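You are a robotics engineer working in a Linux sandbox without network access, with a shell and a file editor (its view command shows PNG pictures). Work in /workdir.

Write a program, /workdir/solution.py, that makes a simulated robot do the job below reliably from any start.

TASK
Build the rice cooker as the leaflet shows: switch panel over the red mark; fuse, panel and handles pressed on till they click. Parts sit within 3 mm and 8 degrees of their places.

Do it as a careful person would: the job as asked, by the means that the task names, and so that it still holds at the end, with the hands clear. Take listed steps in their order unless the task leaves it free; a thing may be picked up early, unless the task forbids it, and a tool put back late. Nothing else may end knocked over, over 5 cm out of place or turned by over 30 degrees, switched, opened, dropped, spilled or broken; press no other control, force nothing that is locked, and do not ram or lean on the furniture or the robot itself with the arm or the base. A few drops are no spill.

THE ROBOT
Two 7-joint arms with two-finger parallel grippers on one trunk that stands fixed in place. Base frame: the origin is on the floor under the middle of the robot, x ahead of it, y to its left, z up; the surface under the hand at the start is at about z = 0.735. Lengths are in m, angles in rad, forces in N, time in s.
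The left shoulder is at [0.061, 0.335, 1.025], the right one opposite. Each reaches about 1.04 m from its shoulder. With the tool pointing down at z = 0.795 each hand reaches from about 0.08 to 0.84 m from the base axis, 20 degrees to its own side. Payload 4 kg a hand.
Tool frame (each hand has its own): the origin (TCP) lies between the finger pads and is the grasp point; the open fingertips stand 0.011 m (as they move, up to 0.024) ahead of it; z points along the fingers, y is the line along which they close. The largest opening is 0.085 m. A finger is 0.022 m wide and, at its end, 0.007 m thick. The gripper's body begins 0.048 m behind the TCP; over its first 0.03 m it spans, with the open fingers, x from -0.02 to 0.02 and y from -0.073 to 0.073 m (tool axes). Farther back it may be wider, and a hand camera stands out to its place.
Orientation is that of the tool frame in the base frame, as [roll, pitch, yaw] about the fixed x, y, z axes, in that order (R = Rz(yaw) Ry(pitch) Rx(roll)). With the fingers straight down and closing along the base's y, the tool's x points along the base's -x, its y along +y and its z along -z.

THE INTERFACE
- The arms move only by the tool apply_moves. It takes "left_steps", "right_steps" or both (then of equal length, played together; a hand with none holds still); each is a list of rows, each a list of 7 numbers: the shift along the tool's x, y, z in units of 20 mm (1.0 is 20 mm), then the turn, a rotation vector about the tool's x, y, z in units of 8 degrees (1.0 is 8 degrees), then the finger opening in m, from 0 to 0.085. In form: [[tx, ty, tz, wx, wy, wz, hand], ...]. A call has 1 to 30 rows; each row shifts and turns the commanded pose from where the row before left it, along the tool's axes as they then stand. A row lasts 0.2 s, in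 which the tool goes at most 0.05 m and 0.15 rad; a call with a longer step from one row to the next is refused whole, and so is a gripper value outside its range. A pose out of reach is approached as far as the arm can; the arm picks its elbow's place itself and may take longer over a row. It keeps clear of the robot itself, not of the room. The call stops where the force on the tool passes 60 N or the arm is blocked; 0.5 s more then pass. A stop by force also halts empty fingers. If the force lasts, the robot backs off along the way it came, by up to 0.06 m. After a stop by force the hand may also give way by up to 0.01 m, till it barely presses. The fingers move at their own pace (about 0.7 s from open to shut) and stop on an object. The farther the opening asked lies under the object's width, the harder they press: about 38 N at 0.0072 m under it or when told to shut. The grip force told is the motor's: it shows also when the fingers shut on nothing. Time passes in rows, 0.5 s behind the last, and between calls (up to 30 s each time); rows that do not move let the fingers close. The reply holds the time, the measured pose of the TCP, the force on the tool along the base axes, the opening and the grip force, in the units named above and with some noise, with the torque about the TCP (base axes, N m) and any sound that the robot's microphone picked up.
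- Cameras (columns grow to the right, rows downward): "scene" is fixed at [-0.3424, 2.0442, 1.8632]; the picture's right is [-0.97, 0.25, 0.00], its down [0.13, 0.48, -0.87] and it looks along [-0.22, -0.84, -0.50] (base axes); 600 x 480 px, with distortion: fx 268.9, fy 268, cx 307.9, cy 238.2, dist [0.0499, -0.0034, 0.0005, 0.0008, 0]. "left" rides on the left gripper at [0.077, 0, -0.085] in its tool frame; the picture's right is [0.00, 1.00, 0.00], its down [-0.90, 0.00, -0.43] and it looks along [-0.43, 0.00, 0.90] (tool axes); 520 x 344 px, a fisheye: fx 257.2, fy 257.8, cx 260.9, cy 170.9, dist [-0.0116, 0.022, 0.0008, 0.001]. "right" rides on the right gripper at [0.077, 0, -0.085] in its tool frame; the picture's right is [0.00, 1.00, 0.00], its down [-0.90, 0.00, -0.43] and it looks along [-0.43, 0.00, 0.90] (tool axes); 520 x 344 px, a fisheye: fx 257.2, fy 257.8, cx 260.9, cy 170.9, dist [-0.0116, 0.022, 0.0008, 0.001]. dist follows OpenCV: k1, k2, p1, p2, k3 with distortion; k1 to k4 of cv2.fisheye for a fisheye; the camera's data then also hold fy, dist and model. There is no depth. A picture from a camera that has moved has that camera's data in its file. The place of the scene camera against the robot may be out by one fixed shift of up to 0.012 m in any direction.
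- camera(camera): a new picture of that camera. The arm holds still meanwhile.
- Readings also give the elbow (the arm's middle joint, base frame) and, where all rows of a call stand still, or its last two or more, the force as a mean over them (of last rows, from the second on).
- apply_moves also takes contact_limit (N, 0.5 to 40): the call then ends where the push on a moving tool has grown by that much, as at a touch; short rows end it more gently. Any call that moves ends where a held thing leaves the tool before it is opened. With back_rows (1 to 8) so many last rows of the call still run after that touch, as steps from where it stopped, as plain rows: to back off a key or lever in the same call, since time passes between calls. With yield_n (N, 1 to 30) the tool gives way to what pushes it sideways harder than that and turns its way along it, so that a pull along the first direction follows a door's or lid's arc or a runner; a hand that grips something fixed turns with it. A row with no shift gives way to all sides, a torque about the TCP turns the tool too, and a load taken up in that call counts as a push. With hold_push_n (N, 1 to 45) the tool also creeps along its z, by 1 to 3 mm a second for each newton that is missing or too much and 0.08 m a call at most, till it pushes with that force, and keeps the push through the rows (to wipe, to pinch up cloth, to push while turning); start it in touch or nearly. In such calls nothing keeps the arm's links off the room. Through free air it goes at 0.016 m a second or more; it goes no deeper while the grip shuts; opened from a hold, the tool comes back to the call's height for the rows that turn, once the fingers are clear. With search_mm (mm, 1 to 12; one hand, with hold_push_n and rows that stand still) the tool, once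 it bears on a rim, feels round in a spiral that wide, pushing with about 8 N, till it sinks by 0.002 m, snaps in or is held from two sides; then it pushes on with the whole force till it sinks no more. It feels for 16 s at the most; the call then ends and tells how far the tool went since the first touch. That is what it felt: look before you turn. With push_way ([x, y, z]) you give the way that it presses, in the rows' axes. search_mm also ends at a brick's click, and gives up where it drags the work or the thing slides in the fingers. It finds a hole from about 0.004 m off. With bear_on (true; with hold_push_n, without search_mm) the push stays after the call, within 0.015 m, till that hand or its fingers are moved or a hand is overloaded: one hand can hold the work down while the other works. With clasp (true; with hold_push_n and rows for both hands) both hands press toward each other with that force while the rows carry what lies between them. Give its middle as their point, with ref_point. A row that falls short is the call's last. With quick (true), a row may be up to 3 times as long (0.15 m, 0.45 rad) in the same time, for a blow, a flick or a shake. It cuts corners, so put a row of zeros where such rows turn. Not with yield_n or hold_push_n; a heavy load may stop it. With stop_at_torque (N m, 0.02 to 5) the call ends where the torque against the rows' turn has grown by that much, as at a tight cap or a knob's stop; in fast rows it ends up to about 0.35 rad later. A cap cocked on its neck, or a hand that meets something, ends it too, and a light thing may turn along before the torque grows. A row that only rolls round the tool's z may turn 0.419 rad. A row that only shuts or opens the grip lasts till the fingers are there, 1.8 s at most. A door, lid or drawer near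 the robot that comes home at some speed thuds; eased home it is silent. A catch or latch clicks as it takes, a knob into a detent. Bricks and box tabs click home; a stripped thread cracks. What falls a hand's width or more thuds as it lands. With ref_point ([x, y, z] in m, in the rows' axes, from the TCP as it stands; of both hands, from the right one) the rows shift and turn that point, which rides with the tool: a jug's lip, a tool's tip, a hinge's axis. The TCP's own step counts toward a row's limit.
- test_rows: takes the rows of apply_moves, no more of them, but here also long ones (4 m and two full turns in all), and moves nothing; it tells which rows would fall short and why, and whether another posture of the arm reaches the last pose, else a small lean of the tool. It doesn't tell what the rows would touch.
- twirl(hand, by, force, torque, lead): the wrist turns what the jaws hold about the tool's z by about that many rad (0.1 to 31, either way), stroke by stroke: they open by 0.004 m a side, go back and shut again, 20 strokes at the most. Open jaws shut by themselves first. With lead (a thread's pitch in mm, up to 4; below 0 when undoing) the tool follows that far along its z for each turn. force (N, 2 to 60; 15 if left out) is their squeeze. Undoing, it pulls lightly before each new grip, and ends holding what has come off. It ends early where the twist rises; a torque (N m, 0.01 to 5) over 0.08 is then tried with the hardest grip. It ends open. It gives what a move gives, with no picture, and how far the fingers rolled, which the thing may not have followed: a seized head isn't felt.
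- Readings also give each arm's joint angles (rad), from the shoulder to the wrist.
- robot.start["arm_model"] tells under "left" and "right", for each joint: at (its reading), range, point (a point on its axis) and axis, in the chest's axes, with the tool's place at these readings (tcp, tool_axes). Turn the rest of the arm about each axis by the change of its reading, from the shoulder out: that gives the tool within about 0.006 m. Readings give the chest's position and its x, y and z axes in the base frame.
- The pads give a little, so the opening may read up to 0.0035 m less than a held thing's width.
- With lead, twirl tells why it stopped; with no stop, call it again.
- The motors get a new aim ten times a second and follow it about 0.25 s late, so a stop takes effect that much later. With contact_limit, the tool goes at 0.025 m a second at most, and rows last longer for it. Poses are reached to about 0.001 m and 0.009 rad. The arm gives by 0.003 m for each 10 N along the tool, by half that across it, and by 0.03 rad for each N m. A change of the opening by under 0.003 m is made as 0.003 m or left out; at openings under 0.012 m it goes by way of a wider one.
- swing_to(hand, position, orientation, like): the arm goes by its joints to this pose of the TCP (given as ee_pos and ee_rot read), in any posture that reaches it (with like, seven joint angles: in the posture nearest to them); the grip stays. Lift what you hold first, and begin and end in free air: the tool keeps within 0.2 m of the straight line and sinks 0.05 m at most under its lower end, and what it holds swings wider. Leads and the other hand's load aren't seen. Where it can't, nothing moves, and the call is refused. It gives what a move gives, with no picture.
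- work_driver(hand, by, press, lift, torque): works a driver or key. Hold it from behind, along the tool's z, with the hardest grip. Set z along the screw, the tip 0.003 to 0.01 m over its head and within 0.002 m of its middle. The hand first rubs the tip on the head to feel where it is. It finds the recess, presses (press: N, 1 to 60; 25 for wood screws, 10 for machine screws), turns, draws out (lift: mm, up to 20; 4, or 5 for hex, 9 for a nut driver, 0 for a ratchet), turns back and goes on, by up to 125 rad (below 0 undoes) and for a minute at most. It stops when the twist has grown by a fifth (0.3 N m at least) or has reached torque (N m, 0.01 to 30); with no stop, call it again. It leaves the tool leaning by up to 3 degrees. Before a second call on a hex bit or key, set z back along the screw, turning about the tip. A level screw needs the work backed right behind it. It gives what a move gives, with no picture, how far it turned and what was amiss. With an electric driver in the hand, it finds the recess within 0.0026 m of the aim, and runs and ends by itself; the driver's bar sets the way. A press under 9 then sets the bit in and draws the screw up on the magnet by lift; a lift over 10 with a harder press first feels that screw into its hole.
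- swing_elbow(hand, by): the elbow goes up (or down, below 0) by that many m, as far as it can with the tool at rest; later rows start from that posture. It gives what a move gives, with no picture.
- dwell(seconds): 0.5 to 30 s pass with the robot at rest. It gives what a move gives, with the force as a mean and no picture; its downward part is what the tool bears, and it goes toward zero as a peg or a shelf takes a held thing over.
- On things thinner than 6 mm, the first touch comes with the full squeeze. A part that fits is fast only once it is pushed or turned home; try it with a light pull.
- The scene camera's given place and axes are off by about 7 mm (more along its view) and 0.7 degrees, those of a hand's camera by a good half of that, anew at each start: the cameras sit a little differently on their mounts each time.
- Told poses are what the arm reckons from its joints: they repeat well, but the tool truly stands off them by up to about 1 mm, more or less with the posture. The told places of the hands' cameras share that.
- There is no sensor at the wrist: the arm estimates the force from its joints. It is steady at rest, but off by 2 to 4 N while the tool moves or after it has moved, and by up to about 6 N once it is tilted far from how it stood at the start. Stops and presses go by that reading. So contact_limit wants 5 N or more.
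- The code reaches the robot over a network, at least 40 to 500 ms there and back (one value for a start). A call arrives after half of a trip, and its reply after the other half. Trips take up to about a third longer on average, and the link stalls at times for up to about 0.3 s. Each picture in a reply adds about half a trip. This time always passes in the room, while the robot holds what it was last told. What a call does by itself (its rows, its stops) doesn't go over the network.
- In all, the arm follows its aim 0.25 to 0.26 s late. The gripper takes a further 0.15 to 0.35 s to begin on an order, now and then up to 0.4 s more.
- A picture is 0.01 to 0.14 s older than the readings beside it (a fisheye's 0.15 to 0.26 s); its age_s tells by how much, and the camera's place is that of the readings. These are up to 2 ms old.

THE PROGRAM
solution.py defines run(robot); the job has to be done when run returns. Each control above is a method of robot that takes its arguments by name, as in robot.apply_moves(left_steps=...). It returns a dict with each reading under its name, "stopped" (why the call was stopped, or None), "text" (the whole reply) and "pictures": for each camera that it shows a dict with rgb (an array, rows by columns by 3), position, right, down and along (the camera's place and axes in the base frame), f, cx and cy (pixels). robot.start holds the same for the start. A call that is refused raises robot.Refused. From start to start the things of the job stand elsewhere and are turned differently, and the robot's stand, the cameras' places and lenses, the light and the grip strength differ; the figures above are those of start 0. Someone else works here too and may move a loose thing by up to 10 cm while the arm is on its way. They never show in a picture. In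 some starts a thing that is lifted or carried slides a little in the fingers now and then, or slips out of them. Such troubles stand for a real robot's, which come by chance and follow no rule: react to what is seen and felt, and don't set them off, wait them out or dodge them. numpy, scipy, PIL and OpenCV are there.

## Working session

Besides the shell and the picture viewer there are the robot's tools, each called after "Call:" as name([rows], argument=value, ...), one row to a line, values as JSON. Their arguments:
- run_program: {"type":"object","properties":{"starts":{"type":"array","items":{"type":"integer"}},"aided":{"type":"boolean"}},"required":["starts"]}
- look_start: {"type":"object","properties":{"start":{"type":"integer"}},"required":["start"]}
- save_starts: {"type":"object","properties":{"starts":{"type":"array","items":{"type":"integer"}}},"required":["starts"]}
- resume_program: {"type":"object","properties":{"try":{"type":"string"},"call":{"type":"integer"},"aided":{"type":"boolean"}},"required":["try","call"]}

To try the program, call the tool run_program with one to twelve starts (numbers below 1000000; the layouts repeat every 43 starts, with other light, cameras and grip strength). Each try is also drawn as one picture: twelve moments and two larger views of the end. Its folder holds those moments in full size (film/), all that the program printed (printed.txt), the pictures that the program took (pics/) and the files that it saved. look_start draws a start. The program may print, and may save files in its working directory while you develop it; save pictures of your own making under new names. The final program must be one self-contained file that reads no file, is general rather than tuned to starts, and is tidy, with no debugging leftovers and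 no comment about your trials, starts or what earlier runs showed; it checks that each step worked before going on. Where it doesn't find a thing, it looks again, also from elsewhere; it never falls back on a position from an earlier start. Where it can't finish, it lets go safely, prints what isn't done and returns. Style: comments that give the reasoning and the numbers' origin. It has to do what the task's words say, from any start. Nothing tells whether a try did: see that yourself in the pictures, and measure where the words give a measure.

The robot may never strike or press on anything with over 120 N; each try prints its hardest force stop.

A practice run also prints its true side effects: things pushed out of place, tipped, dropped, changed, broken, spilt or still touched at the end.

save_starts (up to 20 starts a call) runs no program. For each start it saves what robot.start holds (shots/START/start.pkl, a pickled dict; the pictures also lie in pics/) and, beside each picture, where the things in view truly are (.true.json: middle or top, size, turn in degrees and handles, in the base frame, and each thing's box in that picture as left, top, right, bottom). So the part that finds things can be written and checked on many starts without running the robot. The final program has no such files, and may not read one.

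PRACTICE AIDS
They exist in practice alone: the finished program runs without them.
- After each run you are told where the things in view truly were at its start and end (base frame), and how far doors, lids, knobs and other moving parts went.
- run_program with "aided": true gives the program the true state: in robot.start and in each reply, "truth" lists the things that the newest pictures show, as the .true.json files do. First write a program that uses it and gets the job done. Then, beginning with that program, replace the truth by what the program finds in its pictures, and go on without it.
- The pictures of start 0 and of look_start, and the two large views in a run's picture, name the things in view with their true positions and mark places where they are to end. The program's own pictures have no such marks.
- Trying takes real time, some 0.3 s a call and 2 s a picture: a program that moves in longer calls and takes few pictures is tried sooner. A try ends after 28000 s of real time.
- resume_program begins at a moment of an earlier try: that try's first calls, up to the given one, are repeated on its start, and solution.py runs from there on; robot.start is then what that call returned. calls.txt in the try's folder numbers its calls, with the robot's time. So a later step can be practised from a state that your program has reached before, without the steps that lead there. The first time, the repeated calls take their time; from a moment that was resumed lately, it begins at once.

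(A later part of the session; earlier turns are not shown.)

View /workdir/v/a.png

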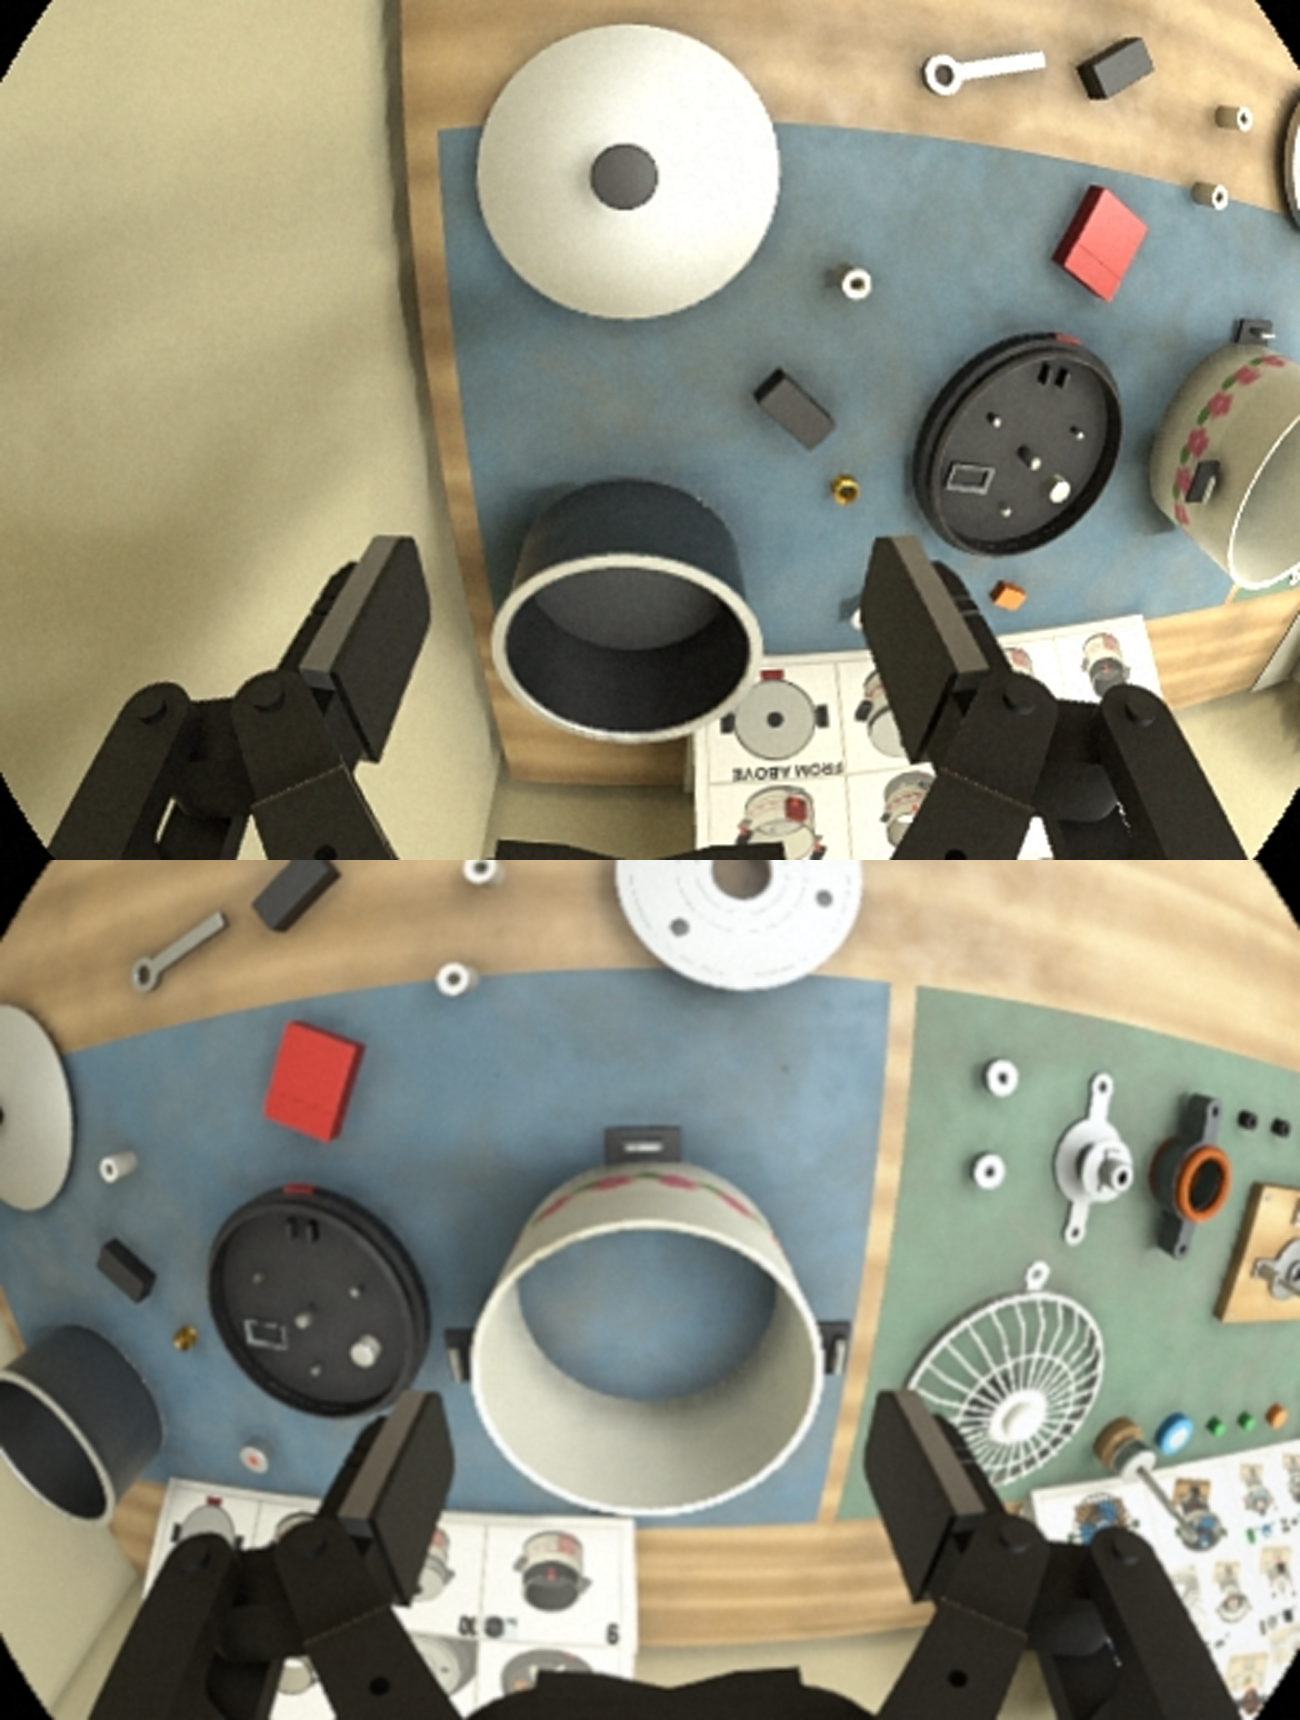

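View /workdir/v/b.png

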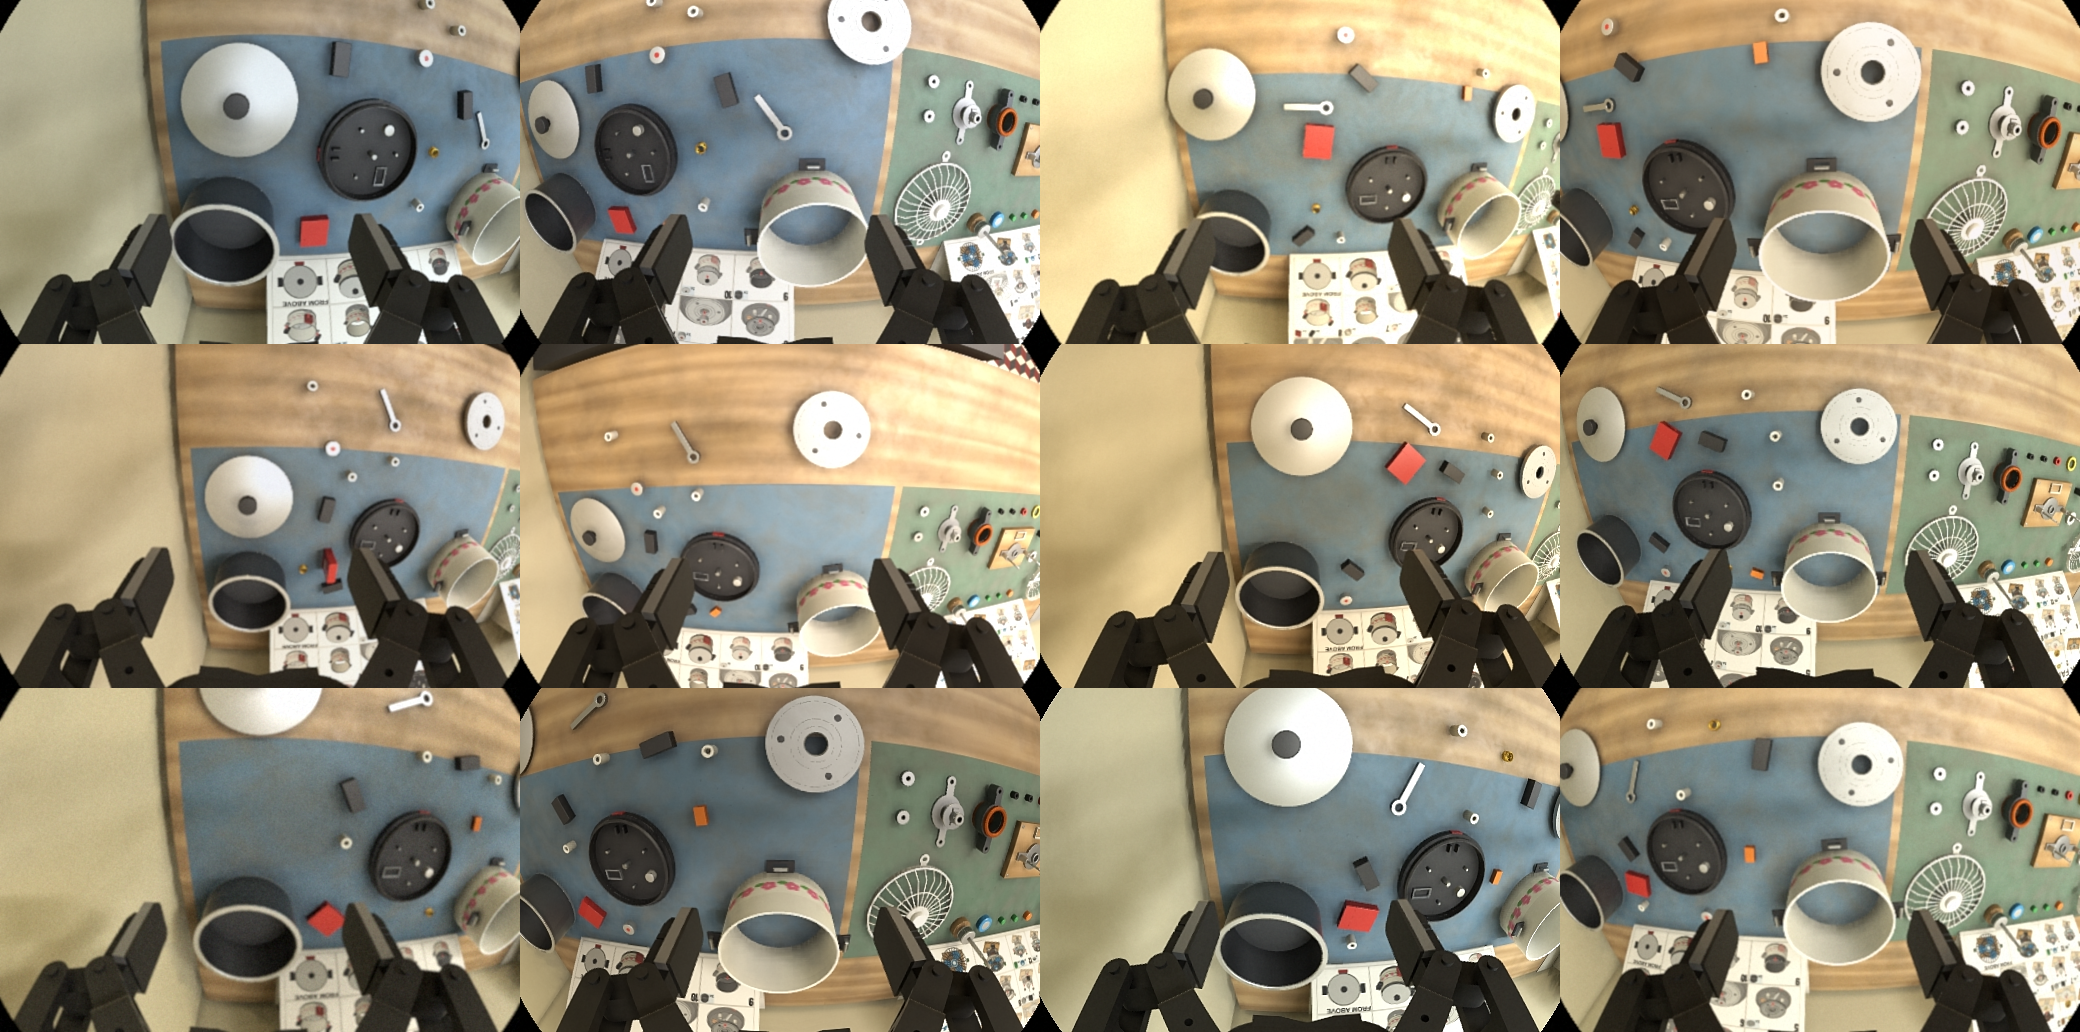

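```bash
cd /workdir; python3 - <<'E'
import json,collections
by=collections.defaultdict(list)
for s in range(20):
    seen={}
    for c in ['scene','left','right']:
        for t in json.load(open(f'shots/{s}/pics/000_{c}.true.json'))['things']:
            seen[(t['name'],tuple(t['centre']))]=t
    for (n,_),t in seen.items():
        by[n].append((s,t))
for n,l in by.items():
    print(n)
    for s,t in l:
        print('  ',s,t['centre'],t['size'],t['yaw'],t['tilt'],t['foot_top_z'],{k:v for k,v in t.items() if k not in('name','centre','size','yaw','tilt','foot_top_z','box')} or '')
E
```

```text
rice cooker base
   0 [0.624, -0.098, 0.748] [0.162, 0.163, 0.026] -98.0 0 [0.735, 0.761] 
   1 [0.595, -0.164, 0.748] [0.162, 0.163, 0.026] 1.0 0 [0.735, 0.761] 
   2 [0.635, -0.089, 0.748] [0.162, 0.163, 0.026] -86.0 0 [0.735, 0.761] 
   3 [0.605, -0.081, 0.748] [0.162, 0.163, 0.026] -96.0 0 [0.735, 0.761] 
   4 [0.659, -0.142, 0.748] [0.162, 0.163, 0.026] -96.0 0 [0.735, 0.761] 
   5 [0.605, -0.099, 0.748] [0.162, 0.163, 0.026] -90.0 0 [0.735, 0.761] 
   6 [0.614, -0.105, 0.748] [0.162, 0.163, 0.026] -90.0 0 [0.735, 0.761] 
   7 [0.614, -0.105, 0.748] [0.162, 0.163, 0.026] -90.0 0 [0.735, 0.761] 
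   8 [0.667, -0.092, 0.748] [0.162, 0.163, 0.026] -85.0 0 [0.735, 0.761] 
   9 [0.614, -0.105, 0.748] [0.162, 0.163, 0.026] -90.0 0 [0.735, 0.761] 
   10 [0.612, -0.104, 0.748] [0.162, 0.163, 0.026] -93.0 0 [0.735, 0.761] 
   11 [0.604, -0.101, 0.748] [0.162, 0.163, 0.026] -96.0 0 [0.735, 0.761] 
   12 [0.592, -0.158, 0.748] [0.162, 0.163, 0.026] -180.0 0 [0.735, 0.761] 
   13 [0.652, -0.105, 0.748] [0.162, 0.163, 0.026] -90.0 0 [0.735, 0.761] 
   14 [0.614, -0.205, 0.748] [0.162, 0.163, 0.026] -90.0 0 [0.735, 0.761] 
   15 [0.621, -0.103, 0.748] [0.162, 0.163, 0.026] -89.0 0 [0.735, 0.761] 
   16 [0.626, -0.11, 0.748] [0.162, 0.163, 0.026] -110.0 0 [0.735, 0.761] 
   17 [0.666, -0.112, 0.748] [0.162, 0.163, 0.026] -89.0 0 [0.735, 0.761] 
   18 [0.605, -0.125, 0.748] [0.162, 0.163, 0.026] -88.0 0 [0.735, 0.761] 
   19 [0.693, -0.102, 0.748] [0.162, 0.163, 0.026] -174.0 0 [0.735, 0.761] 
ceramic post
   0 [0.381, 0.036, 0.746] [0.016, 0.015, 0.022] 8.0 0 [0.735, 0.757] 
   0 [0.437, 0.021, 0.746] [0.016, 0.015, 0.022] 138.0 0 [0.735, 0.757] 
   0 [0.517, -0.238, 0.746] [0.016, 0.015, 0.022] 51.0 0 [0.735, 0.757] 
   1 [0.392, -0.033, 0.746] [0.016, 0.015, 0.022] 78.0 0 [0.735, 0.757] 
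   1 [0.69, -0.047, 0.746] [0.016, 0.015, 0.022] 53.0 0 [0.735, 0.757] 
   1 [0.366, -0.095, 0.746] [0.016, 0.015, 0.022] 35.0 0 [0.735, 0.757] 
   2 [0.405, 0.075, 0.746] [0.016, 0.015, 0.022] 158.0 0 [0.735, 0.757] 
   2 [0.752, -0.171, 0.746] [0.016, 0.015, 0.022] 128.0 0 [0.735, 0.757] 
   3 [0.447, -0.101, 0.746] [0.016, 0.015, 0.022] 25.0 0 [0.735, 0.757] 
   3 [0.332, -0.259, 0.746] [0.016, 0.015, 0.022] 54.0 0 [0.735, 0.757] 
   3 [0.48, -0.181, 0.746] [0.016, 0.015, 0.022] 170.0 0 [0.735, 0.757] 
   4 [0.605, -0.006, 0.746] [0.016, 0.015, 0.022] 8.0 0 [0.735, 0.757] 
   4 [0.523, -0.007, 0.746] [0.016, 0.015, 0.022] -91.0 0 [0.735, 0.757] 
   4 [0.455, -0.049, 0.746] [0.016, 0.015, 0.022] -43.0 0 [0.735, 0.757] 
   5 [0.44, -0.114, 0.746] [0.016, 0.015, 0.022] 84.0 0 [0.735, 0.757] 
   5 [0.575, -0.228, 0.746] [0.016, 0.015, 0.022] 152.0 0 [0.735, 0.757] 
   5 [0.45, 0.055, 0.746] [0.016, 0.015, 0.022] 47.0 0 [0.735, 0.757] 
   6 [0.508, -0.083, 0.746] [0.016, 0.015, 0.022] 165.0 0 [0.735, 0.757] 
   6 [0.388, -0.126, 0.746] [0.016, 0.015, 0.022] -87.0 0 [0.735, 0.757] 
   6 [0.734, -0.249, 0.746] [0.016, 0.015, 0.022] 50.0 0 [0.735, 0.757] 
   7 [0.4, 0.104, 0.746] [0.016, 0.015, 0.022] -19.0 0 [0.735, 0.757] 
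   7 [0.545, 0.109, 0.746] [0.016, 0.015, 0.022] 28.0 0 [0.735, 0.757] 
   7 [0.72, 0.018, 0.746] [0.016, 0.015, 0.022] -148.0 0 [0.735, 0.757] 
   8 [0.703, -0.248, 0.746] [0.016, 0.015, 0.022] 163.0 0 [0.735, 0.757] 
   8 [0.525, 0.036, 0.746] [0.016, 0.015, 0.022] -56.0 0 [0.735, 0.757] 
   8 [0.625, 0.025, 0.746] [0.016, 0.015, 0.022] -84.0 0 [0.735, 0.757] 
   9 [0.644, -0.235, 0.746] [0.016, 0.015, 0.022] -75.0 0 [0.735, 0.757] 
   9 [0.364, 0.024, 0.746] [0.016, 0.015, 0.022] 166.0 0 [0.735, 0.757] 
   9 [0.424, -0.09, 0.746] [0.016, 0.015, 0.022] 111.0 0 [0.735, 0.757] 
   10 [0.499, -0.056, 0.746] [0.016, 0.015, 0.022] -108.0 0 [0.735, 0.757] 
   10 [0.413, 0.121, 0.746] [0.016, 0.015, 0.022] -72.0 0 [0.735, 0.757] 
   11 [0.459, -0.013, 0.746] [0.016, 0.015, 0.022] -115.0 0 [0.735, 0.757] 
   11 [0.359, -0.005, 0.746] [0.016, 0.015, 0.022] 171.0 0 [0.735, 0.757] 
   11 [0.341, 0.048, 0.746] [0.016, 0.015, 0.022] 10.0 0 [0.735, 0.757] 
   12 [0.445, -0.195, 0.746] [0.016, 0.015, 0.022] -64.0 0 [0.735, 0.757] 
   12 [0.608, 0.024, 0.746] [0.016, 0.015, 0.022] 43.0 0 [0.735, 0.757] 
   13 [0.384, 0.031, 0.746] [0.016, 0.015, 0.022] 150.0 0 [0.735, 0.757] 
   13 [0.538, -0.181, 0.746] [0.016, 0.015, 0.022] -27.0 0 [0.735, 0.757] 
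   13 [0.606, 0.006, 0.746] [0.016, 0.015, 0.022] 176.0 0 [0.735, 0.757] 
   14 [0.498, -0.085, 0.746] [0.016, 0.015, 0.022] 113.0 0 [0.735, 0.757] 
   14 [0.554, -0.322, 0.746] [0.016, 0.015, 0.022] 152.0 0 [0.735, 0.757] 
   14 [0.501, -0.038, 0.746] [0.016, 0.015, 0.022] -69.0 0 [0.735, 0.757] 
   15 [0.448, 0.011, 0.746] [0.016, 0.015, 0.022] 86.0 0 [0.735, 0.757] 
   15 [0.543, 0.22, 0.746] [0.016, 0.015, 0.022] -87.0 0 [0.735, 0.757] 
   15 [0.559, 0.182, 0.746] [0.016, 0.015, 0.022] -36.0 0 [0.735, 0.757] 
   16 [0.465, 0.028, 0.746] [0.016, 0.015, 0.022] -145.0 0 [0.735, 0.757] 
   16 [0.355, -0.145, 0.746] [0.016, 0.015, 0.022] 2.0 0 [0.735, 0.757] 
   16 [0.438, -0.008, 0.746] [0.016, 0.015, 0.022] 123.0 0 [0.735, 0.757] 
   17 [0.49, -0.132, 0.746] [0.016, 0.015, 0.022] -75.0 0 [0.735, 0.757] 
   17 [0.651, -0.24, 0.746] [0.016, 0.015, 0.022] 107.0 0 [0.735, 0.757] 
   17 [0.563, 0.143, 0.746] [0.016, 0.015, 0.022] -20.0 0 [0.735, 0.757] 
   18 [0.413, -0.096, 0.746] [0.016, 0.015, 0.022] 7.0 0 [0.735, 0.757] 
   18 [0.717, -0.147, 0.746] [0.016, 0.015, 0.022] 165.0 0 [0.735, 0.757] 
   18 [0.629, 0.016, 0.746] [0.016, 0.015, 0.022] 65.0 0 [0.735, 0.757] 
   19 [0.392, -0.198, 0.746] [0.016, 0.015, 0.022] 97.0 0 [0.735, 0.757] 
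   19 [0.458, -0.192, 0.746] [0.016, 0.015, 0.022] 125.0 0 [0.735, 0.757] 
   19 [0.385, -0.107, 0.746] [0.016, 0.015, 0.022] -118.0 0 [0.735, 0.757] 
switch arm
   0 [0.391, -0.163, 0.739] [0.022, 0.078, 0.008] -162.0 0 [0.735, 0.743] 
   1 [0.547, 0.071, 0.739] [0.022, 0.078, 0.008] -54.0 0 [0.735, 0.743] 
   2 [0.49, -0.24, 0.739] [0.022, 0.078, 0.008] -2.0 0 [0.735, 0.743] 
   3 [0.358, -0.116, 0.739] [0.022, 0.078, 0.008] -62.0 0 [0.735, 0.743] 
   4 [0.44, -0.19, 0.739] [0.022, 0.078, 0.008] -30.0 0 [0.735, 0.743] 
   5 [0.364, -0.139, 0.739] [0.022, 0.078, 0.008] 24.0 0 [0.735, 0.743] 
   6 [0.477, -0.192, 0.739] [0.022, 0.078, 0.008] -114.0 0 [0.735, 0.743] 
   7 [0.485, -0.127, 0.739] [0.022, 0.078, 0.008] -6.0 0 [0.735, 0.743] 
   8 [0.53, -0.102, 0.739] [0.022, 0.078, 0.008] 35.0 0 [0.735, 0.743] 
   9 [0.439, -0.153, 0.739] [0.022, 0.078, 0.008] -116.0 0 [0.735, 0.743] 
   10 [0.379, -0.111, 0.739] [0.022, 0.078, 0.008] 108.0 0 [0.735, 0.743] 
   11 [0.745, -0.028, 0.739] [0.022, 0.078, 0.008] 33.0 0 [0.735, 0.743] 
   12 [0.609, -0.286, 0.739] [0.022, 0.078, 0.008] -101.0 0 [0.735, 0.743] 
   13 [0.617, -0.332, 0.739] [0.022, 0.078, 0.008] 41.0 0 [0.735, 0.743] 
   14 [0.482, -0.226, 0.739] [0.022, 0.078, 0.008] 0.0 0 [0.735, 0.743] 
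   15 [0.483, -0.255, 0.739] [0.022, 0.078, 0.008] -4.0 0 [0.735, 0.743] 
   16 [0.491, -0.207, 0.739] [0.022, 0.078, 0.008] -4.0 0 [0.735, 0.743] 
   17 [0.488, -0.205, 0.739] [0.022, 0.078, 0.008] 100.0 0 [0.735, 0.743] 
   18 [0.356, -0.239, 0.739] [0.022, 0.078, 0.008] -116.0 0 [0.735, 0.743] 
   19 [0.571, -0.324, 0.739] [0.022, 0.078, 0.008] 98.0 0 [0.735, 0.743] 
sensor spring
   0 [0.651, -0.224, 0.741] [0.017, 0.016, 0.012] 68.0 0 [0.735, 0.747] 
   1 [0.592, -0.04, 0.741] [0.017, 0.016, 0.012] 89.0 0 [0.735, 0.747] 
   2 [0.683, -0.223, 0.741] [0.017, 0.016, 0.012] 172.0 0 [0.735, 0.747] 
   3 [0.683, -0.25, 0.741] [0.017, 0.016, 0.012] 24.0 0 [0.735, 0.747] 
   5 [0.724, -0.015, 0.741] [0.017, 0.016, 0.012] -44.0 0 [0.735, 0.747] 
   6 [0.408, -0.022, 0.741] [0.017, 0.016, 0.012] -162.0 0 [0.735, 0.747] 
   7 [0.663, -0.218, 0.741] [0.017, 0.016, 0.012] 94.0 0 [0.735, 0.747] 
   8 [0.663, -0.226, 0.741] [0.017, 0.016, 0.012] 81.0 0 [0.735, 0.747] 
   9 [0.714, -0.273, 0.741] [0.017, 0.016, 0.012] -92.0 0 [0.735, 0.747] 
   10 [0.583, -0.222, 0.741] [0.017, 0.016, 0.012] 7.0 0 [0.735, 0.747] 
   11 [0.436, 0.05, 0.741] [0.017, 0.016, 0.012] 142.0 0 [0.735, 0.747] 
   12 [0.707, -0.076, 0.741] [0.017, 0.016, 0.012] -131.0 0 [0.735, 0.747] 
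   13 [0.766, -0.157, 0.741] [0.017, 0.016, 0.012] 143.0 0 [0.735, 0.747] 
   14 [0.502, -0.141, 0.741] [0.017, 0.016, 0.012] -49.0 0 [0.735, 0.747] 
   15 [0.757, -0.133, 0.741] [0.017, 0.016, 0.012] -12.0 0 [0.735, 0.747] 
   16 [0.524, -0.274, 0.741] [0.017, 0.016, 0.012] -144.0 0 [0.735, 0.747] 
   17 [0.542, -0.127, 0.741] [0.017, 0.016, 0.012] 159.0 0 [0.735, 0.747] 
   18 [0.415, 0.001, 0.741] [0.017, 0.016, 0.012] -160.0 0 [0.735, 0.747] 
   19 [0.57, -0.149, 0.741] [0.017, 0.016, 0.012] 157.0 0 [0.735, 0.747] 
heating plate
   0 [0.386, 0.161, 0.745] [0.12, 0.12, 0.019] -135.0 0 [0.735, 0.754] 
   1 [0.407, 0.203, 0.745] [0.12, 0.12, 0.019] -178.0 0 [0.735, 0.754] 
   2 [0.471, 0.179, 0.745] [0.12, 0.12, 0.019] -178.0 0 [0.735, 0.754] 
   3 [0.342, 0.119, 0.745] [0.12, 0.12, 0.019] 111.0 0 [0.735, 0.754] 
   4 [0.508, 0.124, 0.745] [0.12, 0.12, 0.019] -146.0 0 [0.735, 0.754] 
   5 [0.445, 0.185, 0.745] [0.12, 0.12, 0.019] -67.0 0 [0.735, 0.754] 
   6 [0.474, 0.191, 0.745] [0.12, 0.12, 0.019] 12.0 0 [0.735, 0.754] 
   7 [0.503, 0.208, 0.745] [0.12, 0.12, 0.019] 171.0 0 [0.735, 0.754] 
   8 [0.411, 0.12, 0.745] [0.12, 0.12, 0.019] 42.0 0 [0.735, 0.754] 
   9 [0.442, 0.154, 0.745] [0.12, 0.12, 0.019] 160.0 0 [0.735, 0.754] 
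   10 [0.53, 0.161, 0.745] [0.12, 0.12, 0.019] -90.0 0 [0.735, 0.754] 
   11 [0.527, 0.15, 0.745] [0.12, 0.12, 0.019] -92.0 0 [0.735, 0.754] 
   12 [0.504, 0.144, 0.745] [0.12, 0.12, 0.019] -57.0 0 [0.735, 0.754] 
   13 [0.568, 0.156, 0.745] [0.12, 0.12, 0.019] -81.0 0 [0.735, 0.754] 
   14 [0.444, 0.093, 0.745] [0.12, 0.12, 0.019] -3.0 0 [0.735, 0.754] 
   15 [0.443, 0.198, 0.745] [0.12, 0.12, 0.019] -164.0 0 [0.735, 0.754] 
   16 [0.433, 0.155, 0.745] [0.12, 0.12, 0.019] 141.0 0 [0.735, 0.754] 
   17 [0.405, 0.065, 0.745] [0.12, 0.12, 0.019] 156.0 0 [0.735, 0.754] 
   18 [0.314, 0.062, 0.745] [0.12, 0.12, 0.019] -93.0 0 [0.735, 0.754] 
   19 [0.453, 0.184, 0.745] [0.12, 0.12, 0.019] 63.0 0 [0.735, 0.754] 
pot sensor
   0 [0.754, -0.191, 0.743] [0.025, 0.025, 0.016] -153.0 0 [0.735, 0.751] 
   1 [0.446, -0.092, 0.743] [0.025, 0.025, 0.016] 178.0 0 [0.735, 0.751] 
   2 [0.373, -0.185, 0.743] [0.025, 0.025, 0.016] -18.0 0 [0.735, 0.751] 
   3 [0.433, -0.219, 0.743] [0.025, 0.025, 0.016] 137.0 0 [0.735, 0.751] 
   4 [0.81, -0.295, 0.743] [0.025, 0.025, 0.016] 108.0 0 [0.735, 0.751] 
   5 [0.745, -0.147, 0.743] [0.025, 0.025, 0.016] -49.0 0 [0.735, 0.751] 
   6 [0.746, -0.088, 0.743] [0.025, 0.025, 0.016] 18.0 0 [0.735, 0.751] 
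   7 [0.518, -0.227, 0.743] [0.025, 0.025, 0.016] -114.0 0 [0.735, 0.751] 
   8 [0.793, -0.138, 0.743] [0.025, 0.025, 0.016] -96.0 0 [0.735, 0.751] 
   9 [0.499, -0.051, 0.743] [0.025, 0.025, 0.016] 8.0 0 [0.735, 0.751] 
   10 [0.7, -0.234, 0.743] [0.025, 0.025, 0.016] -168.0 0 [0.735, 0.751] 
   11 [0.743, -0.223, 0.743] [0.025, 0.025, 0.016] -6.0 0 [0.735, 0.751] 
   13 [0.694, -0.235, 0.743] [0.025, 0.025, 0.016] -88.0 0 [0.735, 0.751] 
   14 [0.658, -0.334, 0.743] [0.025, 0.025, 0.016] 120.0 0 [0.735, 0.751] 
   15 [0.743, -0.233, 0.743] [0.025, 0.025, 0.016] 13.0 0 [0.735, 0.751] 
   16 [0.766, -0.181, 0.743] [0.025, 0.025, 0.016] 26.0 0 [0.735, 0.751] 
   17 [0.808, -0.206, 0.743] [0.025, 0.025, 0.016] 136.0 0 [0.735, 0.751] 
   18 [0.705, 0.012, 0.743] [0.025, 0.025, 0.016] 78.0 0 [0.735, 0.751] 
   19 [0.526, -0.054, 0.743] [0.025, 0.025, 0.016] 17.0 0 [0.735, 0.751] 
rice cooker shell
   0 [0.608, 0.115, 0.785] [0.203, 0.18, 0.1] -89.0 0 [0.735, 0.835] 
   1 [0.701, 0.13, 0.785] [0.203, 0.18, 0.1] -90.0 0 [0.735, 0.835] 
   2 [0.675, 0.123, 0.785] [0.203, 0.18, 0.1] -88.0 0 [0.735, 0.835] 
   3 [0.685, 0.155, 0.785] [0.203, 0.18, 0.1] -82.0 0 [0.735, 0.835] 
   4 [0.751, 0.08, 0.785] [0.203, 0.18, 0.1] -90.0 0 [0.735, 0.835] 
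   5 [0.693, 0.14, 0.785] [0.203, 0.18, 0.1] -92.0 0 [0.735, 0.835] 
   6 [0.679, 0.161, 0.785] [0.203, 0.18, 0.1] -86.0 0 [0.735, 0.835] 
   7 [0.69, 0.159, 0.785] [0.203, 0.18, 0.1] -90.0 0 [0.735, 0.835] 
   8 [0.751, 0.13, 0.785] [0.203, 0.18, 0.1] -90.0 0 [0.735, 0.835] 
   9 [0.694, 0.149, 0.785] [0.203, 0.18, 0.1] -90.0 0 [0.735, 0.835] 
   10 [0.701, 0.13, 0.785] [0.203, 0.18, 0.1] -90.0 0 [0.735, 0.835] 
   11 [0.701, 0.13, 0.785] [0.203, 0.18, 0.1] -90.0 0 [0.735, 0.835] 
   12 [0.741, 0.089, 0.785] [0.203, 0.18, 0.1] -93.0 0 [0.735, 0.835] 
   13 [0.742, 0.124, 0.785] [0.203, 0.18, 0.1] -90.0 0 [0.735, 0.835] 
   14 [0.673, 0.048, 0.785] [0.203, 0.18, 0.1] -93.0 0 [0.735, 0.835] 
   15 [0.701, 0.13, 0.785] [0.203, 0.18, 0.1] -90.0 0 [0.735, 0.835] 
   16 [0.688, 0.123, 0.785] [0.203, 0.18, 0.1] -93.0 0 [0.735, 0.835] 
   17 [0.751, 0.13, 0.785] [0.203, 0.18, 0.1] -90.0 0 [0.735, 0.835] 
   18 [0.685, 0.152, 0.785] [0.203, 0.18, 0.1] -85.0 0 [0.735, 0.835] 
   19 [0.695, 0.127, 0.785] [0.203, 0.18, 0.1] -91.0 0 [0.735, 0.835] 
inner pot
   0 [0.715, -0.36, 0.78] [0.154, 0.154, 0.089] -90.0 0 [0.735, 0.824] 
   1 [0.707, -0.378, 0.78] [0.154, 0.154, 0.089] -94.0 0 [0.735, 0.824] 
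   2 [0.715, -0.384, 0.78] [0.154, 0.154, 0.089] -90.0 0 [0.735, 0.824] 
   3 [0.711, -0.359, 0.78] [0.154, 0.154, 0.089] -89.0 0 [0.735, 0.824] 
   4 [0.738, -0.428, 0.78] [0.154, 0.154, 0.089] -95.0 0 [0.735, 0.824] 
   5 [0.708, -0.368, 0.78] [0.154, 0.154, 0.089] -91.0 0 [0.735, 0.824] 
   6 [0.688, -0.376, 0.78] [0.154, 0.154, 0.089] -97.0 0 [0.735, 0.824] 
   7 [0.692, -0.365, 0.78] [0.154, 0.154, 0.089] -102.0 0 [0.735, 0.824] 
   8 [0.74, -0.359, 0.78] [0.154, 0.154, 0.089] -85.0 0 [0.735, 0.824] 
   9 [0.674, -0.395, 0.78] [0.154, 0.154, 0.089] 176.0 0 [0.735, 0.824] 
   10 [0.682, -0.389, 0.78] [0.154, 0.154, 0.089] -89.0 0 [0.735, 0.824] 
   11 [0.681, -0.348, 0.78] [0.154, 0.154, 0.089] -81.0 0 [0.735, 0.824] 
   12 [0.765, -0.41, 0.78] [0.154, 0.154, 0.089] -90.0 0 [0.735, 0.824] 
   13 [0.761, -0.358, 0.78] [0.154, 0.154, 0.089] -88.0 0 [0.735, 0.824] 
   14 [0.715, -0.46, 0.78] [0.154, 0.154, 0.089] -90.0 0 [0.735, 0.824] 
   15 [0.693, -0.385, 0.78] [0.154, 0.154, 0.089] -90.0 0 [0.735, 0.824] 
   16 [0.715, -0.36, 0.78] [0.154, 0.154, 0.089] -90.0 0 [0.735, 0.824] 
   17 [0.752, -0.363, 0.78] [0.154, 0.154, 0.089] -97.0 0 [0.735, 0.824] 
   18 [0.715, -0.36, 0.78] [0.154, 0.154, 0.089] -90.0 0 [0.735, 0.824] 
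   19 [0.708, -0.358, 0.78] [0.154, 0.154, 0.089] -88.0 0 [0.735, 0.824] 
rice cooker lid
   0 [0.464, -0.358, 0.756] [0.156, 0.156, 0.042] -97.0 0 [0.735, 0.777] 
   1 [0.524, -0.355, 0.756] [0.156, 0.156, 0.042] -94.0 0 [0.735, 0.777] 
   2 [0.465, -0.403, 0.756] [0.156, 0.156, 0.042] 152.0 0 [0.735, 0.777] 
   3 [0.528, -0.36, 0.756] [0.156, 0.156, 0.042] -90.0 0 [0.735, 0.777] 
   4 [0.463, -0.388, 0.756] [0.156, 0.156, 0.042] -140.0 0 [0.735, 0.777] 
   5 [0.354, -0.35, 0.756] [0.156, 0.156, 0.042] 92.0 0 [0.735, 0.777] 
   6 [0.427, -0.351, 0.756] [0.156, 0.156, 0.042] 137.0 0 [0.735, 0.777] 
   7 [0.343, -0.298, 0.756] [0.156, 0.156, 0.042] -139.0 0 [0.735, 0.777] 
   8 [0.464, -0.278, 0.756] [0.156, 0.156, 0.042] -102.0 0 [0.735, 0.777] 
   9 [0.362, -0.341, 0.756] [0.156, 0.156, 0.042] 0.0 0 [0.735, 0.777] 
   10 [0.373, -0.345, 0.756] [0.156, 0.156, 0.042] 82.0 0 [0.735, 0.777] 
   11 [0.366, -0.244, 0.756] [0.156, 0.156, 0.042] -75.0 0 [0.735, 0.777] 
   12 [0.586, -0.444, 0.756] [0.156, 0.156, 0.042] 96.0 0 [0.735, 0.777] 
   13 [0.438, -0.372, 0.756] [0.156, 0.156, 0.042] -155.0 0 [0.735, 0.777] 
   14 [0.535, -0.441, 0.756] [0.156, 0.156, 0.042] -86.0 0 [0.735, 0.777] 
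   15 [0.339, -0.332, 0.756] [0.156, 0.156, 0.042] 101.0 0 [0.735, 0.777] 
   16 [0.534, -0.388, 0.756] [0.156, 0.156, 0.042] 96.0 0 [0.735, 0.777] 
   17 [0.538, -0.362, 0.756] [0.156, 0.156, 0.042] -171.0 0 [0.735, 0.777] 
   18 [0.513, -0.373, 0.756] [0.156, 0.156, 0.042] -99.0 0 [0.735, 0.777] 
   19 [0.435, -0.397, 0.756] [0.156, 0.156, 0.042] 92.0 0 [0.735, 0.777] 
thermal fuse
   0 [0.753, -0.069, 0.741] [0.026, 0.012, 0.016] 67.0 90 [0.735, 0.747] 
   2 [0.447, 0.047, 0.741] [0.026, 0.012, 0.016] -175.0 90 [0.735, 0.747] 
   3 [0.732, -0.108, 0.741] [0.026, 0.012, 0.016] -44.0 90 [0.735, 0.747] 
   4 [0.799, -0.067, 0.741] [0.026, 0.012, 0.016] -113.0 90 [0.735, 0.747] 
   5 [0.536, 0.035, 0.741] [0.026, 0.012, 0.016] 4.0 90 [0.735, 0.747] 
   6 [0.615, 0.019, 0.741] [0.026, 0.012, 0.016] 176.0 90 [0.735, 0.747] 
   7 [0.76, -0.129, 0.741] [0.026, 0.012, 0.016] -133.0 90 [0.735, 0.747] 
   8 [0.79, -0.083, 0.741] [0.026, 0.012, 0.016] -40.0 90 [0.735, 0.747] 
   9 [0.446, -0.015, 0.741] [0.026, 0.012, 0.016] 141.0 90 [0.735, 0.747] 
   10 [0.761, -0.274, 0.741] [0.026, 0.012, 0.016] 11.0 90 [0.735, 0.747] 
   11 [0.735, -0.103, 0.741] [0.026, 0.012, 0.016] 80.0 90 [0.735, 0.747] 
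   12 [0.711, -0.259, 0.741] [0.026, 0.012, 0.016] 17.0 90 [0.735, 0.747] 
   14 [0.757, -0.209, 0.741] [0.026, 0.012, 0.016] -174.0 90 [0.735, 0.747] 
   15 [0.494, 0.013, 0.741] [0.026, 0.012, 0.016] -24.0 90 [0.735, 0.747] 
   16 [0.748, -0.252, 0.741] [0.026, 0.012, 0.016] 4.0 90 [0.735, 0.747] 
   17 [0.525, -0.068, 0.741] [0.026, 0.012, 0.016] 157.0 90 [0.735, 0.747] 
   18 [0.721, -0.035, 0.741] [0.026, 0.012, 0.016] 78.0 90 [0.735, 0.747] 
   19 [0.66, -0.239, 0.741] [0.026, 0.012, 0.016] 31.0 90 [0.735, 0.747] 
switch panel
   0 [0.482, -0.07, 0.743] [0.046, 0.016, 0.056] -115.0 90 [0.735, 0.751] 
   1 [0.738, -0.236, 0.743] [0.046, 0.016, 0.056] -87.0 90 [0.735, 0.751] 
   2 [0.547, -0.223, 0.743] [0.046, 0.016, 0.056] -95.0 90 [0.735, 0.751] 
   3 [0.658, -0.202, 0.763] [0.046, 0.016, 0.056] 2.0 0 [0.735, 0.791] 
   4 [0.517, -0.215, 0.743] [0.046, 0.016, 0.056] 54.0 90 [0.735, 0.751] 
   5 [0.72, -0.236, 0.743] [0.046, 0.016, 0.056] 137.0 90 [0.735, 0.751] 
   6 [0.681, -0.244, 0.743] [0.046, 0.016, 0.056] 167.0 90 [0.735, 0.751] 
   7 [0.768, -0.234, 0.743] [0.046, 0.016, 0.056] -92.0 90 [0.735, 0.751] 
   8 [0.77, -0.222, 0.743] [0.046, 0.016, 0.056] -40.0 90 [0.735, 0.751] 
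   9 [0.739, -0.155, 0.743] [0.046, 0.016, 0.056] -68.0 90 [0.735, 0.751] 
   10 [0.481, -0.171, 0.743] [0.046, 0.016, 0.056] -98.0 90 [0.735, 0.751] 
   11 [0.739, -0.171, 0.743] [0.046, 0.016, 0.056] 28.0 90 [0.735, 0.751] 
   12 [0.509, -0.29, 0.743] [0.046, 0.016, 0.056] 104.0 90 [0.735, 0.751] 
   13 [0.802, -0.058, 0.743] [0.046, 0.016, 0.056] 152.0 90 [0.735, 0.751] 
   14 [0.409, -0.266, 0.743] [0.046, 0.016, 0.056] -20.0 90 [0.735, 0.751] 
   15 [0.383, -0.135, 0.743] [0.046, 0.016, 0.056] -33.0 90 [0.735, 0.751] 
   16 [0.417, -0.303, 0.743] [0.046, 0.016, 0.056] 165.0 90 [0.735, 0.751] 
   17 [0.806, -0.077, 0.743] [0.046, 0.016, 0.056] -43.0 90 [0.735, 0.751] 
   18 [0.538, 0.015, 0.743] [0.046, 0.016, 0.056] 82.0 90 [0.735, 0.751] 
   19 [0.54, -0.226, 0.743] [0.046, 0.016, 0.056] 44.0 90 [0.735, 0.751] 
side handle
   0 [0.373, -0.073, 0.744] [0.022, 0.046, 0.017] -145.0 0 [0.735, 0.752] 
   0 [0.595, -0.263, 0.744] [0.022, 0.046, 0.017] -42.0 0 [0.735, 0.752] 
   1 [0.464, -0.222, 0.744] [0.022, 0.046, 0.017] 87.0 0 [0.735, 0.752] 
   1 [0.506, 0.007, 0.744] [0.022, 0.046, 0.017] 104.0 0 [0.735, 0.752] 
   2 [0.751, -0.247, 0.744] [0.022, 0.046, 0.017] -133.0 0 [0.735, 0.752] 
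   2 [0.44, -0.154, 0.744] [0.022, 0.046, 0.017] 139.0 0 [0.735, 0.752] 
   3 [0.732, -0.18, 0.744] [0.022, 0.046, 0.017] -162.0 0 [0.735, 0.752] 
   3 [0.547, -0.218, 0.744] [0.022, 0.046, 0.017] -99.0 0 [0.735, 0.752] 
   4 [0.527, -0.118, 0.744] [0.022, 0.046, 0.017] -25.0 0 [0.735, 0.752] 
   4 [0.732, -0.288, 0.744] [0.022, 0.046, 0.017] 139.0 0 [0.735, 0.752] 
   5 [0.435, -0.018, 0.744] [0.022, 0.046, 0.017] 13.0 0 [0.735, 0.752] 
   5 [0.508, -0.222, 0.744] [0.022, 0.046, 0.017] -63.0 0 [0.735, 0.752] 
   6 [0.458, 0.051, 0.744] [0.022, 0.046, 0.017] 78.0 0 [0.735, 0.752] 
   6 [0.603, -0.24, 0.744] [0.022, 0.046, 0.017] 120.0 0 [0.735, 0.752] 
   7 [0.484, 0.048, 0.744] [0.022, 0.046, 0.017] 127.0 0 [0.735, 0.752] 
   7 [0.416, -0.092, 0.744] [0.022, 0.046, 0.017] 1.0 0 [0.735, 0.752] 
   8 [0.59, 0.185, 0.744] [0.022, 0.046, 0.017] -179.0 0 [0.735, 0.752] 
   8 [0.424, -0.14, 0.744] [0.022, 0.046, 0.017] -143.0 0 [0.735, 0.752] 
   9 [0.372, -0.063, 0.744] [0.022, 0.046, 0.017] 48.0 0 [0.735, 0.752] 
   9 [0.548, -0.227, 0.744] [0.022, 0.046, 0.017] 130.0 0 [0.735, 0.752] 
   10 [0.538, 0.034, 0.744] [0.022, 0.046, 0.017] -8.0 0 [0.735, 0.752] 
   10 [0.507, -0.249, 0.744] [0.022, 0.046, 0.017] 106.0 0 [0.735, 0.752] 
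   11 [0.447, -0.086, 0.744] [0.022, 0.046, 0.017] -55.0 0 [0.735, 0.752] 
   11 [0.556, 0.046, 0.744] [0.022, 0.046, 0.017] 35.0 0 [0.735, 0.752] 
   12 [0.55, 0.004, 0.744] [0.022, 0.046, 0.017] 166.0 0 [0.735, 0.752] 
   12 [0.457, -0.097, 0.744] [0.022, 0.046, 0.017] 97.0 0 [0.735, 0.752] 
   13 [0.536, -0.015, 0.744] [0.022, 0.046, 0.017] 169.0 0 [0.735, 0.752] 
   13 [0.444, 0.01, 0.744] [0.022, 0.046, 0.017] -60.0 0 [0.735, 0.752] 
   14 [0.39, -0.179, 0.744] [0.022, 0.046, 0.017] -18.0 0 [0.735, 0.752] 
   14 [0.383, -0.396, 0.744] [0.022, 0.046, 0.017] 21.0 0 [0.735, 0.752] 
   15 [0.599, -0.246, 0.744] [0.022, 0.046, 0.017] 79.0 0 [0.735, 0.752] 
   15 [0.499, 0.063, 0.744] [0.022, 0.046, 0.017] 121.0 0 [0.735, 0.752] 
   16 [0.415, -0.163, 0.744] [0.022, 0.046, 0.017] -160.0 0 [0.735, 0.752] 
   16 [0.384, -0.222, 0.744] [0.022, 0.046, 0.017] 112.0 0 [0.735, 0.752] 
   17 [0.403, -0.185, 0.744] [0.022, 0.046, 0.017] 87.0 0 [0.735, 0.752] 
   17 [0.596, -0.233, 0.744] [0.022, 0.046, 0.017] -101.0 0 [0.735, 0.752] 
   18 [0.481, -0.137, 0.744] [0.022, 0.046, 0.017] 14.0 0 [0.735, 0.752] 
   18 [0.451, -0.195, 0.744] [0.022, 0.046, 0.017] -100.0 0 [0.735, 0.752] 
   19 [0.486, 0.062, 0.744] [0.022, 0.046, 0.017] 150.0 0 [0.735, 0.752] 
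   19 [0.467, -0.085, 0.744] [0.022, 0.046, 0.017] -178.0 0 [0.735, 0.752] 
steel thumb nut
   0 [0.535, 0.313, 0.741] [0.02, 0.02, 0.012] -90.0 0 [0.735, 0.747] 
   1 [0.535, 0.313, 0.741] [0.02, 0.02, 0.012] -90.0 0 [0.735, 0.747] 
   1 [0.48, 0.313, 0.741] [0.02, 0.02, 0.012] -90.0 0 [0.735, 0.747] 
   2 [0.535, 0.313, 0.741] [0.02, 0.02, 0.012] -90.0 0 [0.735, 0.747] 
   2 [0.48, 0.313, 0.741] [0.02, 0.02, 0.012] -90.0 0 [0.735, 0.747] 
   3 [0.48, 0.313, 0.741] [0.02, 0.02, 0.012] -90.0 0 [0.735, 0.747] 
   4 [0.53, 0.263, 0.741] [0.02, 0.02, 0.012] -90.0 0 [0.735, 0.747] 
   4 [0.585, 0.263, 0.741] [0.02, 0.02, 0.012] -90.0 0 [0.735, 0.747] 
   5 [0.535, 0.313, 0.741] [0.02, 0.02, 0.012] -90.0 0 [0.735, 0.747] 
   6 [0.535, 0.313, 0.741] [0.02, 0.02, 0.012] -90.0 0 [0.735, 0.747] 
   7 [0.48, 0.313, 0.741] [0.02, 0.02, 0.012] -90.0 0 [0.735, 0.747] 
   8 [0.53, 0.313, 0.741] [0.02, 0.02, 0.012] -90.0 0 [0.735, 0.747] 
   9 [0.535, 0.313, 0.741] [0.02, 0.02, 0.012] -90.0 0 [0.735, 0.747] 
   10 [0.48, 0.313, 0.741] [0.02, 0.02, 0.012] -90.0 0 [0.735, 0.747] 
   10 [0.535, 0.313, 0.741] [0.02, 0.02, 0.012] -90.0 0 [0.735, 0.747] 
   11 [0.48, 0.313, 0.741] [0.02, 0.02, 0.012] -90.0 0 [0.735, 0.747] 
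   12 [0.53, 0.263, 0.741] [0.02, 0.02, 0.012] -90.0 0 [0.735, 0.747] 
   12 [0.585, 0.263, 0.741] [0.02, 0.02, 0.012] -90.0 0 [0.735, 0.747] 
   13 [0.53, 0.313, 0.741] [0.02, 0.02, 0.012] -90.0 0 [0.735, 0.747] 
   13 [0.585, 0.313, 0.741] [0.02, 0.02, 0.012] -90.0 0 [0.735, 0.747] 
   14 [0.535, 0.213, 0.741] [0.02, 0.02, 0.012] -90.0 0 [0.735, 0.747] 
   15 [0.535, 0.313, 0.741] [0.02, 0.02, 0.012] -90.0 0 [0.735, 0.747] 
   16 [0.48, 0.313, 0.741] [0.02, 0.02, 0.012] -90.0 0 [0.735, 0.747] 
   17 [0.53, 0.313, 0.741] [0.02, 0.02, 0.012] -90.0 0 [0.735, 0.747] 
   18 [0.48, 0.313, 0.741] [0.02, 0.02, 0.012] -90.0 0 [0.735, 0.747] 
   19 [0.48, 0.313, 0.741] [0.02, 0.02, 0.012] -90.0 0 [0.735, 0.747] 
motor end bell
   12 [0.575, 0.343, 0.754] [0.113, 0.056, 0.039] 0.0 0 [0.735, 0.774] 
```

```bash
cd /workdir; cat > xlib.py <<'E'
import numpy as np, pickle
from scipy.spatial.transform import Rotation as Rot
def R_of(rpy): return Rot.from_euler('xyz', rpy).as_matrix()
def Rz(a): return Rot.from_euler('z', a).as_matrix()
def Ry(a): return Rot.from_euler('y', a).as_matrix()
def Rx(a): return Rot.from_euler('x', a).as_matrix()
DOWN=np.diag([-1.,1,-1])
D=np.radians
class X:
    def __init__(s,robot):
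        s.r=robot; s.last=robot.start; s.open={'left':0.085,'right':0.085}; s.log=[]
    def pose(s,h): return np.array(s.last[h+'_ee_pos']), R_of(s.last[h+'_ee_rot'])
    def rows(s,p0,R0,p1,R1,op,v=0.045,w=0.14):
        rv=Rot.from_matrix(R0.T@R1).as_rotvec()
        n=int(max(1,np.ceil(np.linalg.norm(p1-p0)/v),np.ceil(np.linalg.norm(rv)/w)))
        out=[];R=R0
        for i in range(n):
            out.append([*(R.T@(p1-p0)/n/0.02),*(rv/n/D(8)),op])
            R=R@Rot.from_rotvec(rv/n).as_matrix()
        return [[float(x) for x in r] for r in out]
    def go(s,h,p,R=None,op=None,v=0.045,w=0.14,show=True,**kw):
        p0,R0=s.pose(h); p=np.array(p,float)
        if R is None:R=R0
        if op is not None: s.open[h]=op
        rows=s.rows(p0,R0,p,R,s.open[h],v,w)
        for i in range(0,len(rows),30):
            s.last=s.r.apply_moves(**{h+'_steps':rows[i:i+30]},**kw)
            if s.last['stopped']: break
        p1,R1=s.pose(h)
        if show: print('go',h,np.round(p,4),'err',np.round((p1-p)*1000,1),round(np.degrees(Rot.from_matrix(R1.T@R).magnitude()),2),'F',s.last[h+'_ft_force'],'op',s.last[h+'_opening'],'t',s.last['time_s'],s.last['stopped'],list(s.last.get('pictures',{})))
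        return s.last
    def cam(s,c,name=None):
        r=s.r.camera(camera=c)
        s.log.append((name,c,r))
        return r
    def save(s):
        pickle.dump(s.log,open('log.pkl','wb'))
CAMP=np.array([0.077,0,-0.085])
def look_pose(target,dist,az,el):
    """camera looks at target; az heading of view, el depression"""
    R=Rz(az)@Ry(-(np.pi/2-el-np.arctan2(0.43,0.903)))@DOWN
    along=R@np.array([-0.43,0,0.903])
    c=np.array(target)-dist*along
    return c-R@CAMP,R
E
cat > t1.py <<'E'
def run(robot):
    x=X(robot)
    print([m for m in dir(robot) if not m.startswith('_')])
    x.go('left',[0.45,0.35,1.02])
    print(x.last['text'])
    print(x.last.keys())
    for y,z,d in [(-0.15,0.86,0.36)]:
        p,R=look_pose([0.93,y,z],d,0,D(40))
        x.go('right',p,R)
        r=x.cam('right','leaf')
        print(r['text'], r.keys())
    p,R=look_pose([0.93,-0.2,0.86],0.36,0,D(55))
    x.go('right',p,R); x.cam('right')
    x.cam('scene')
    x.save()
E
cat xlib.py t1.py > solution.py
```

```text
(no output)
```

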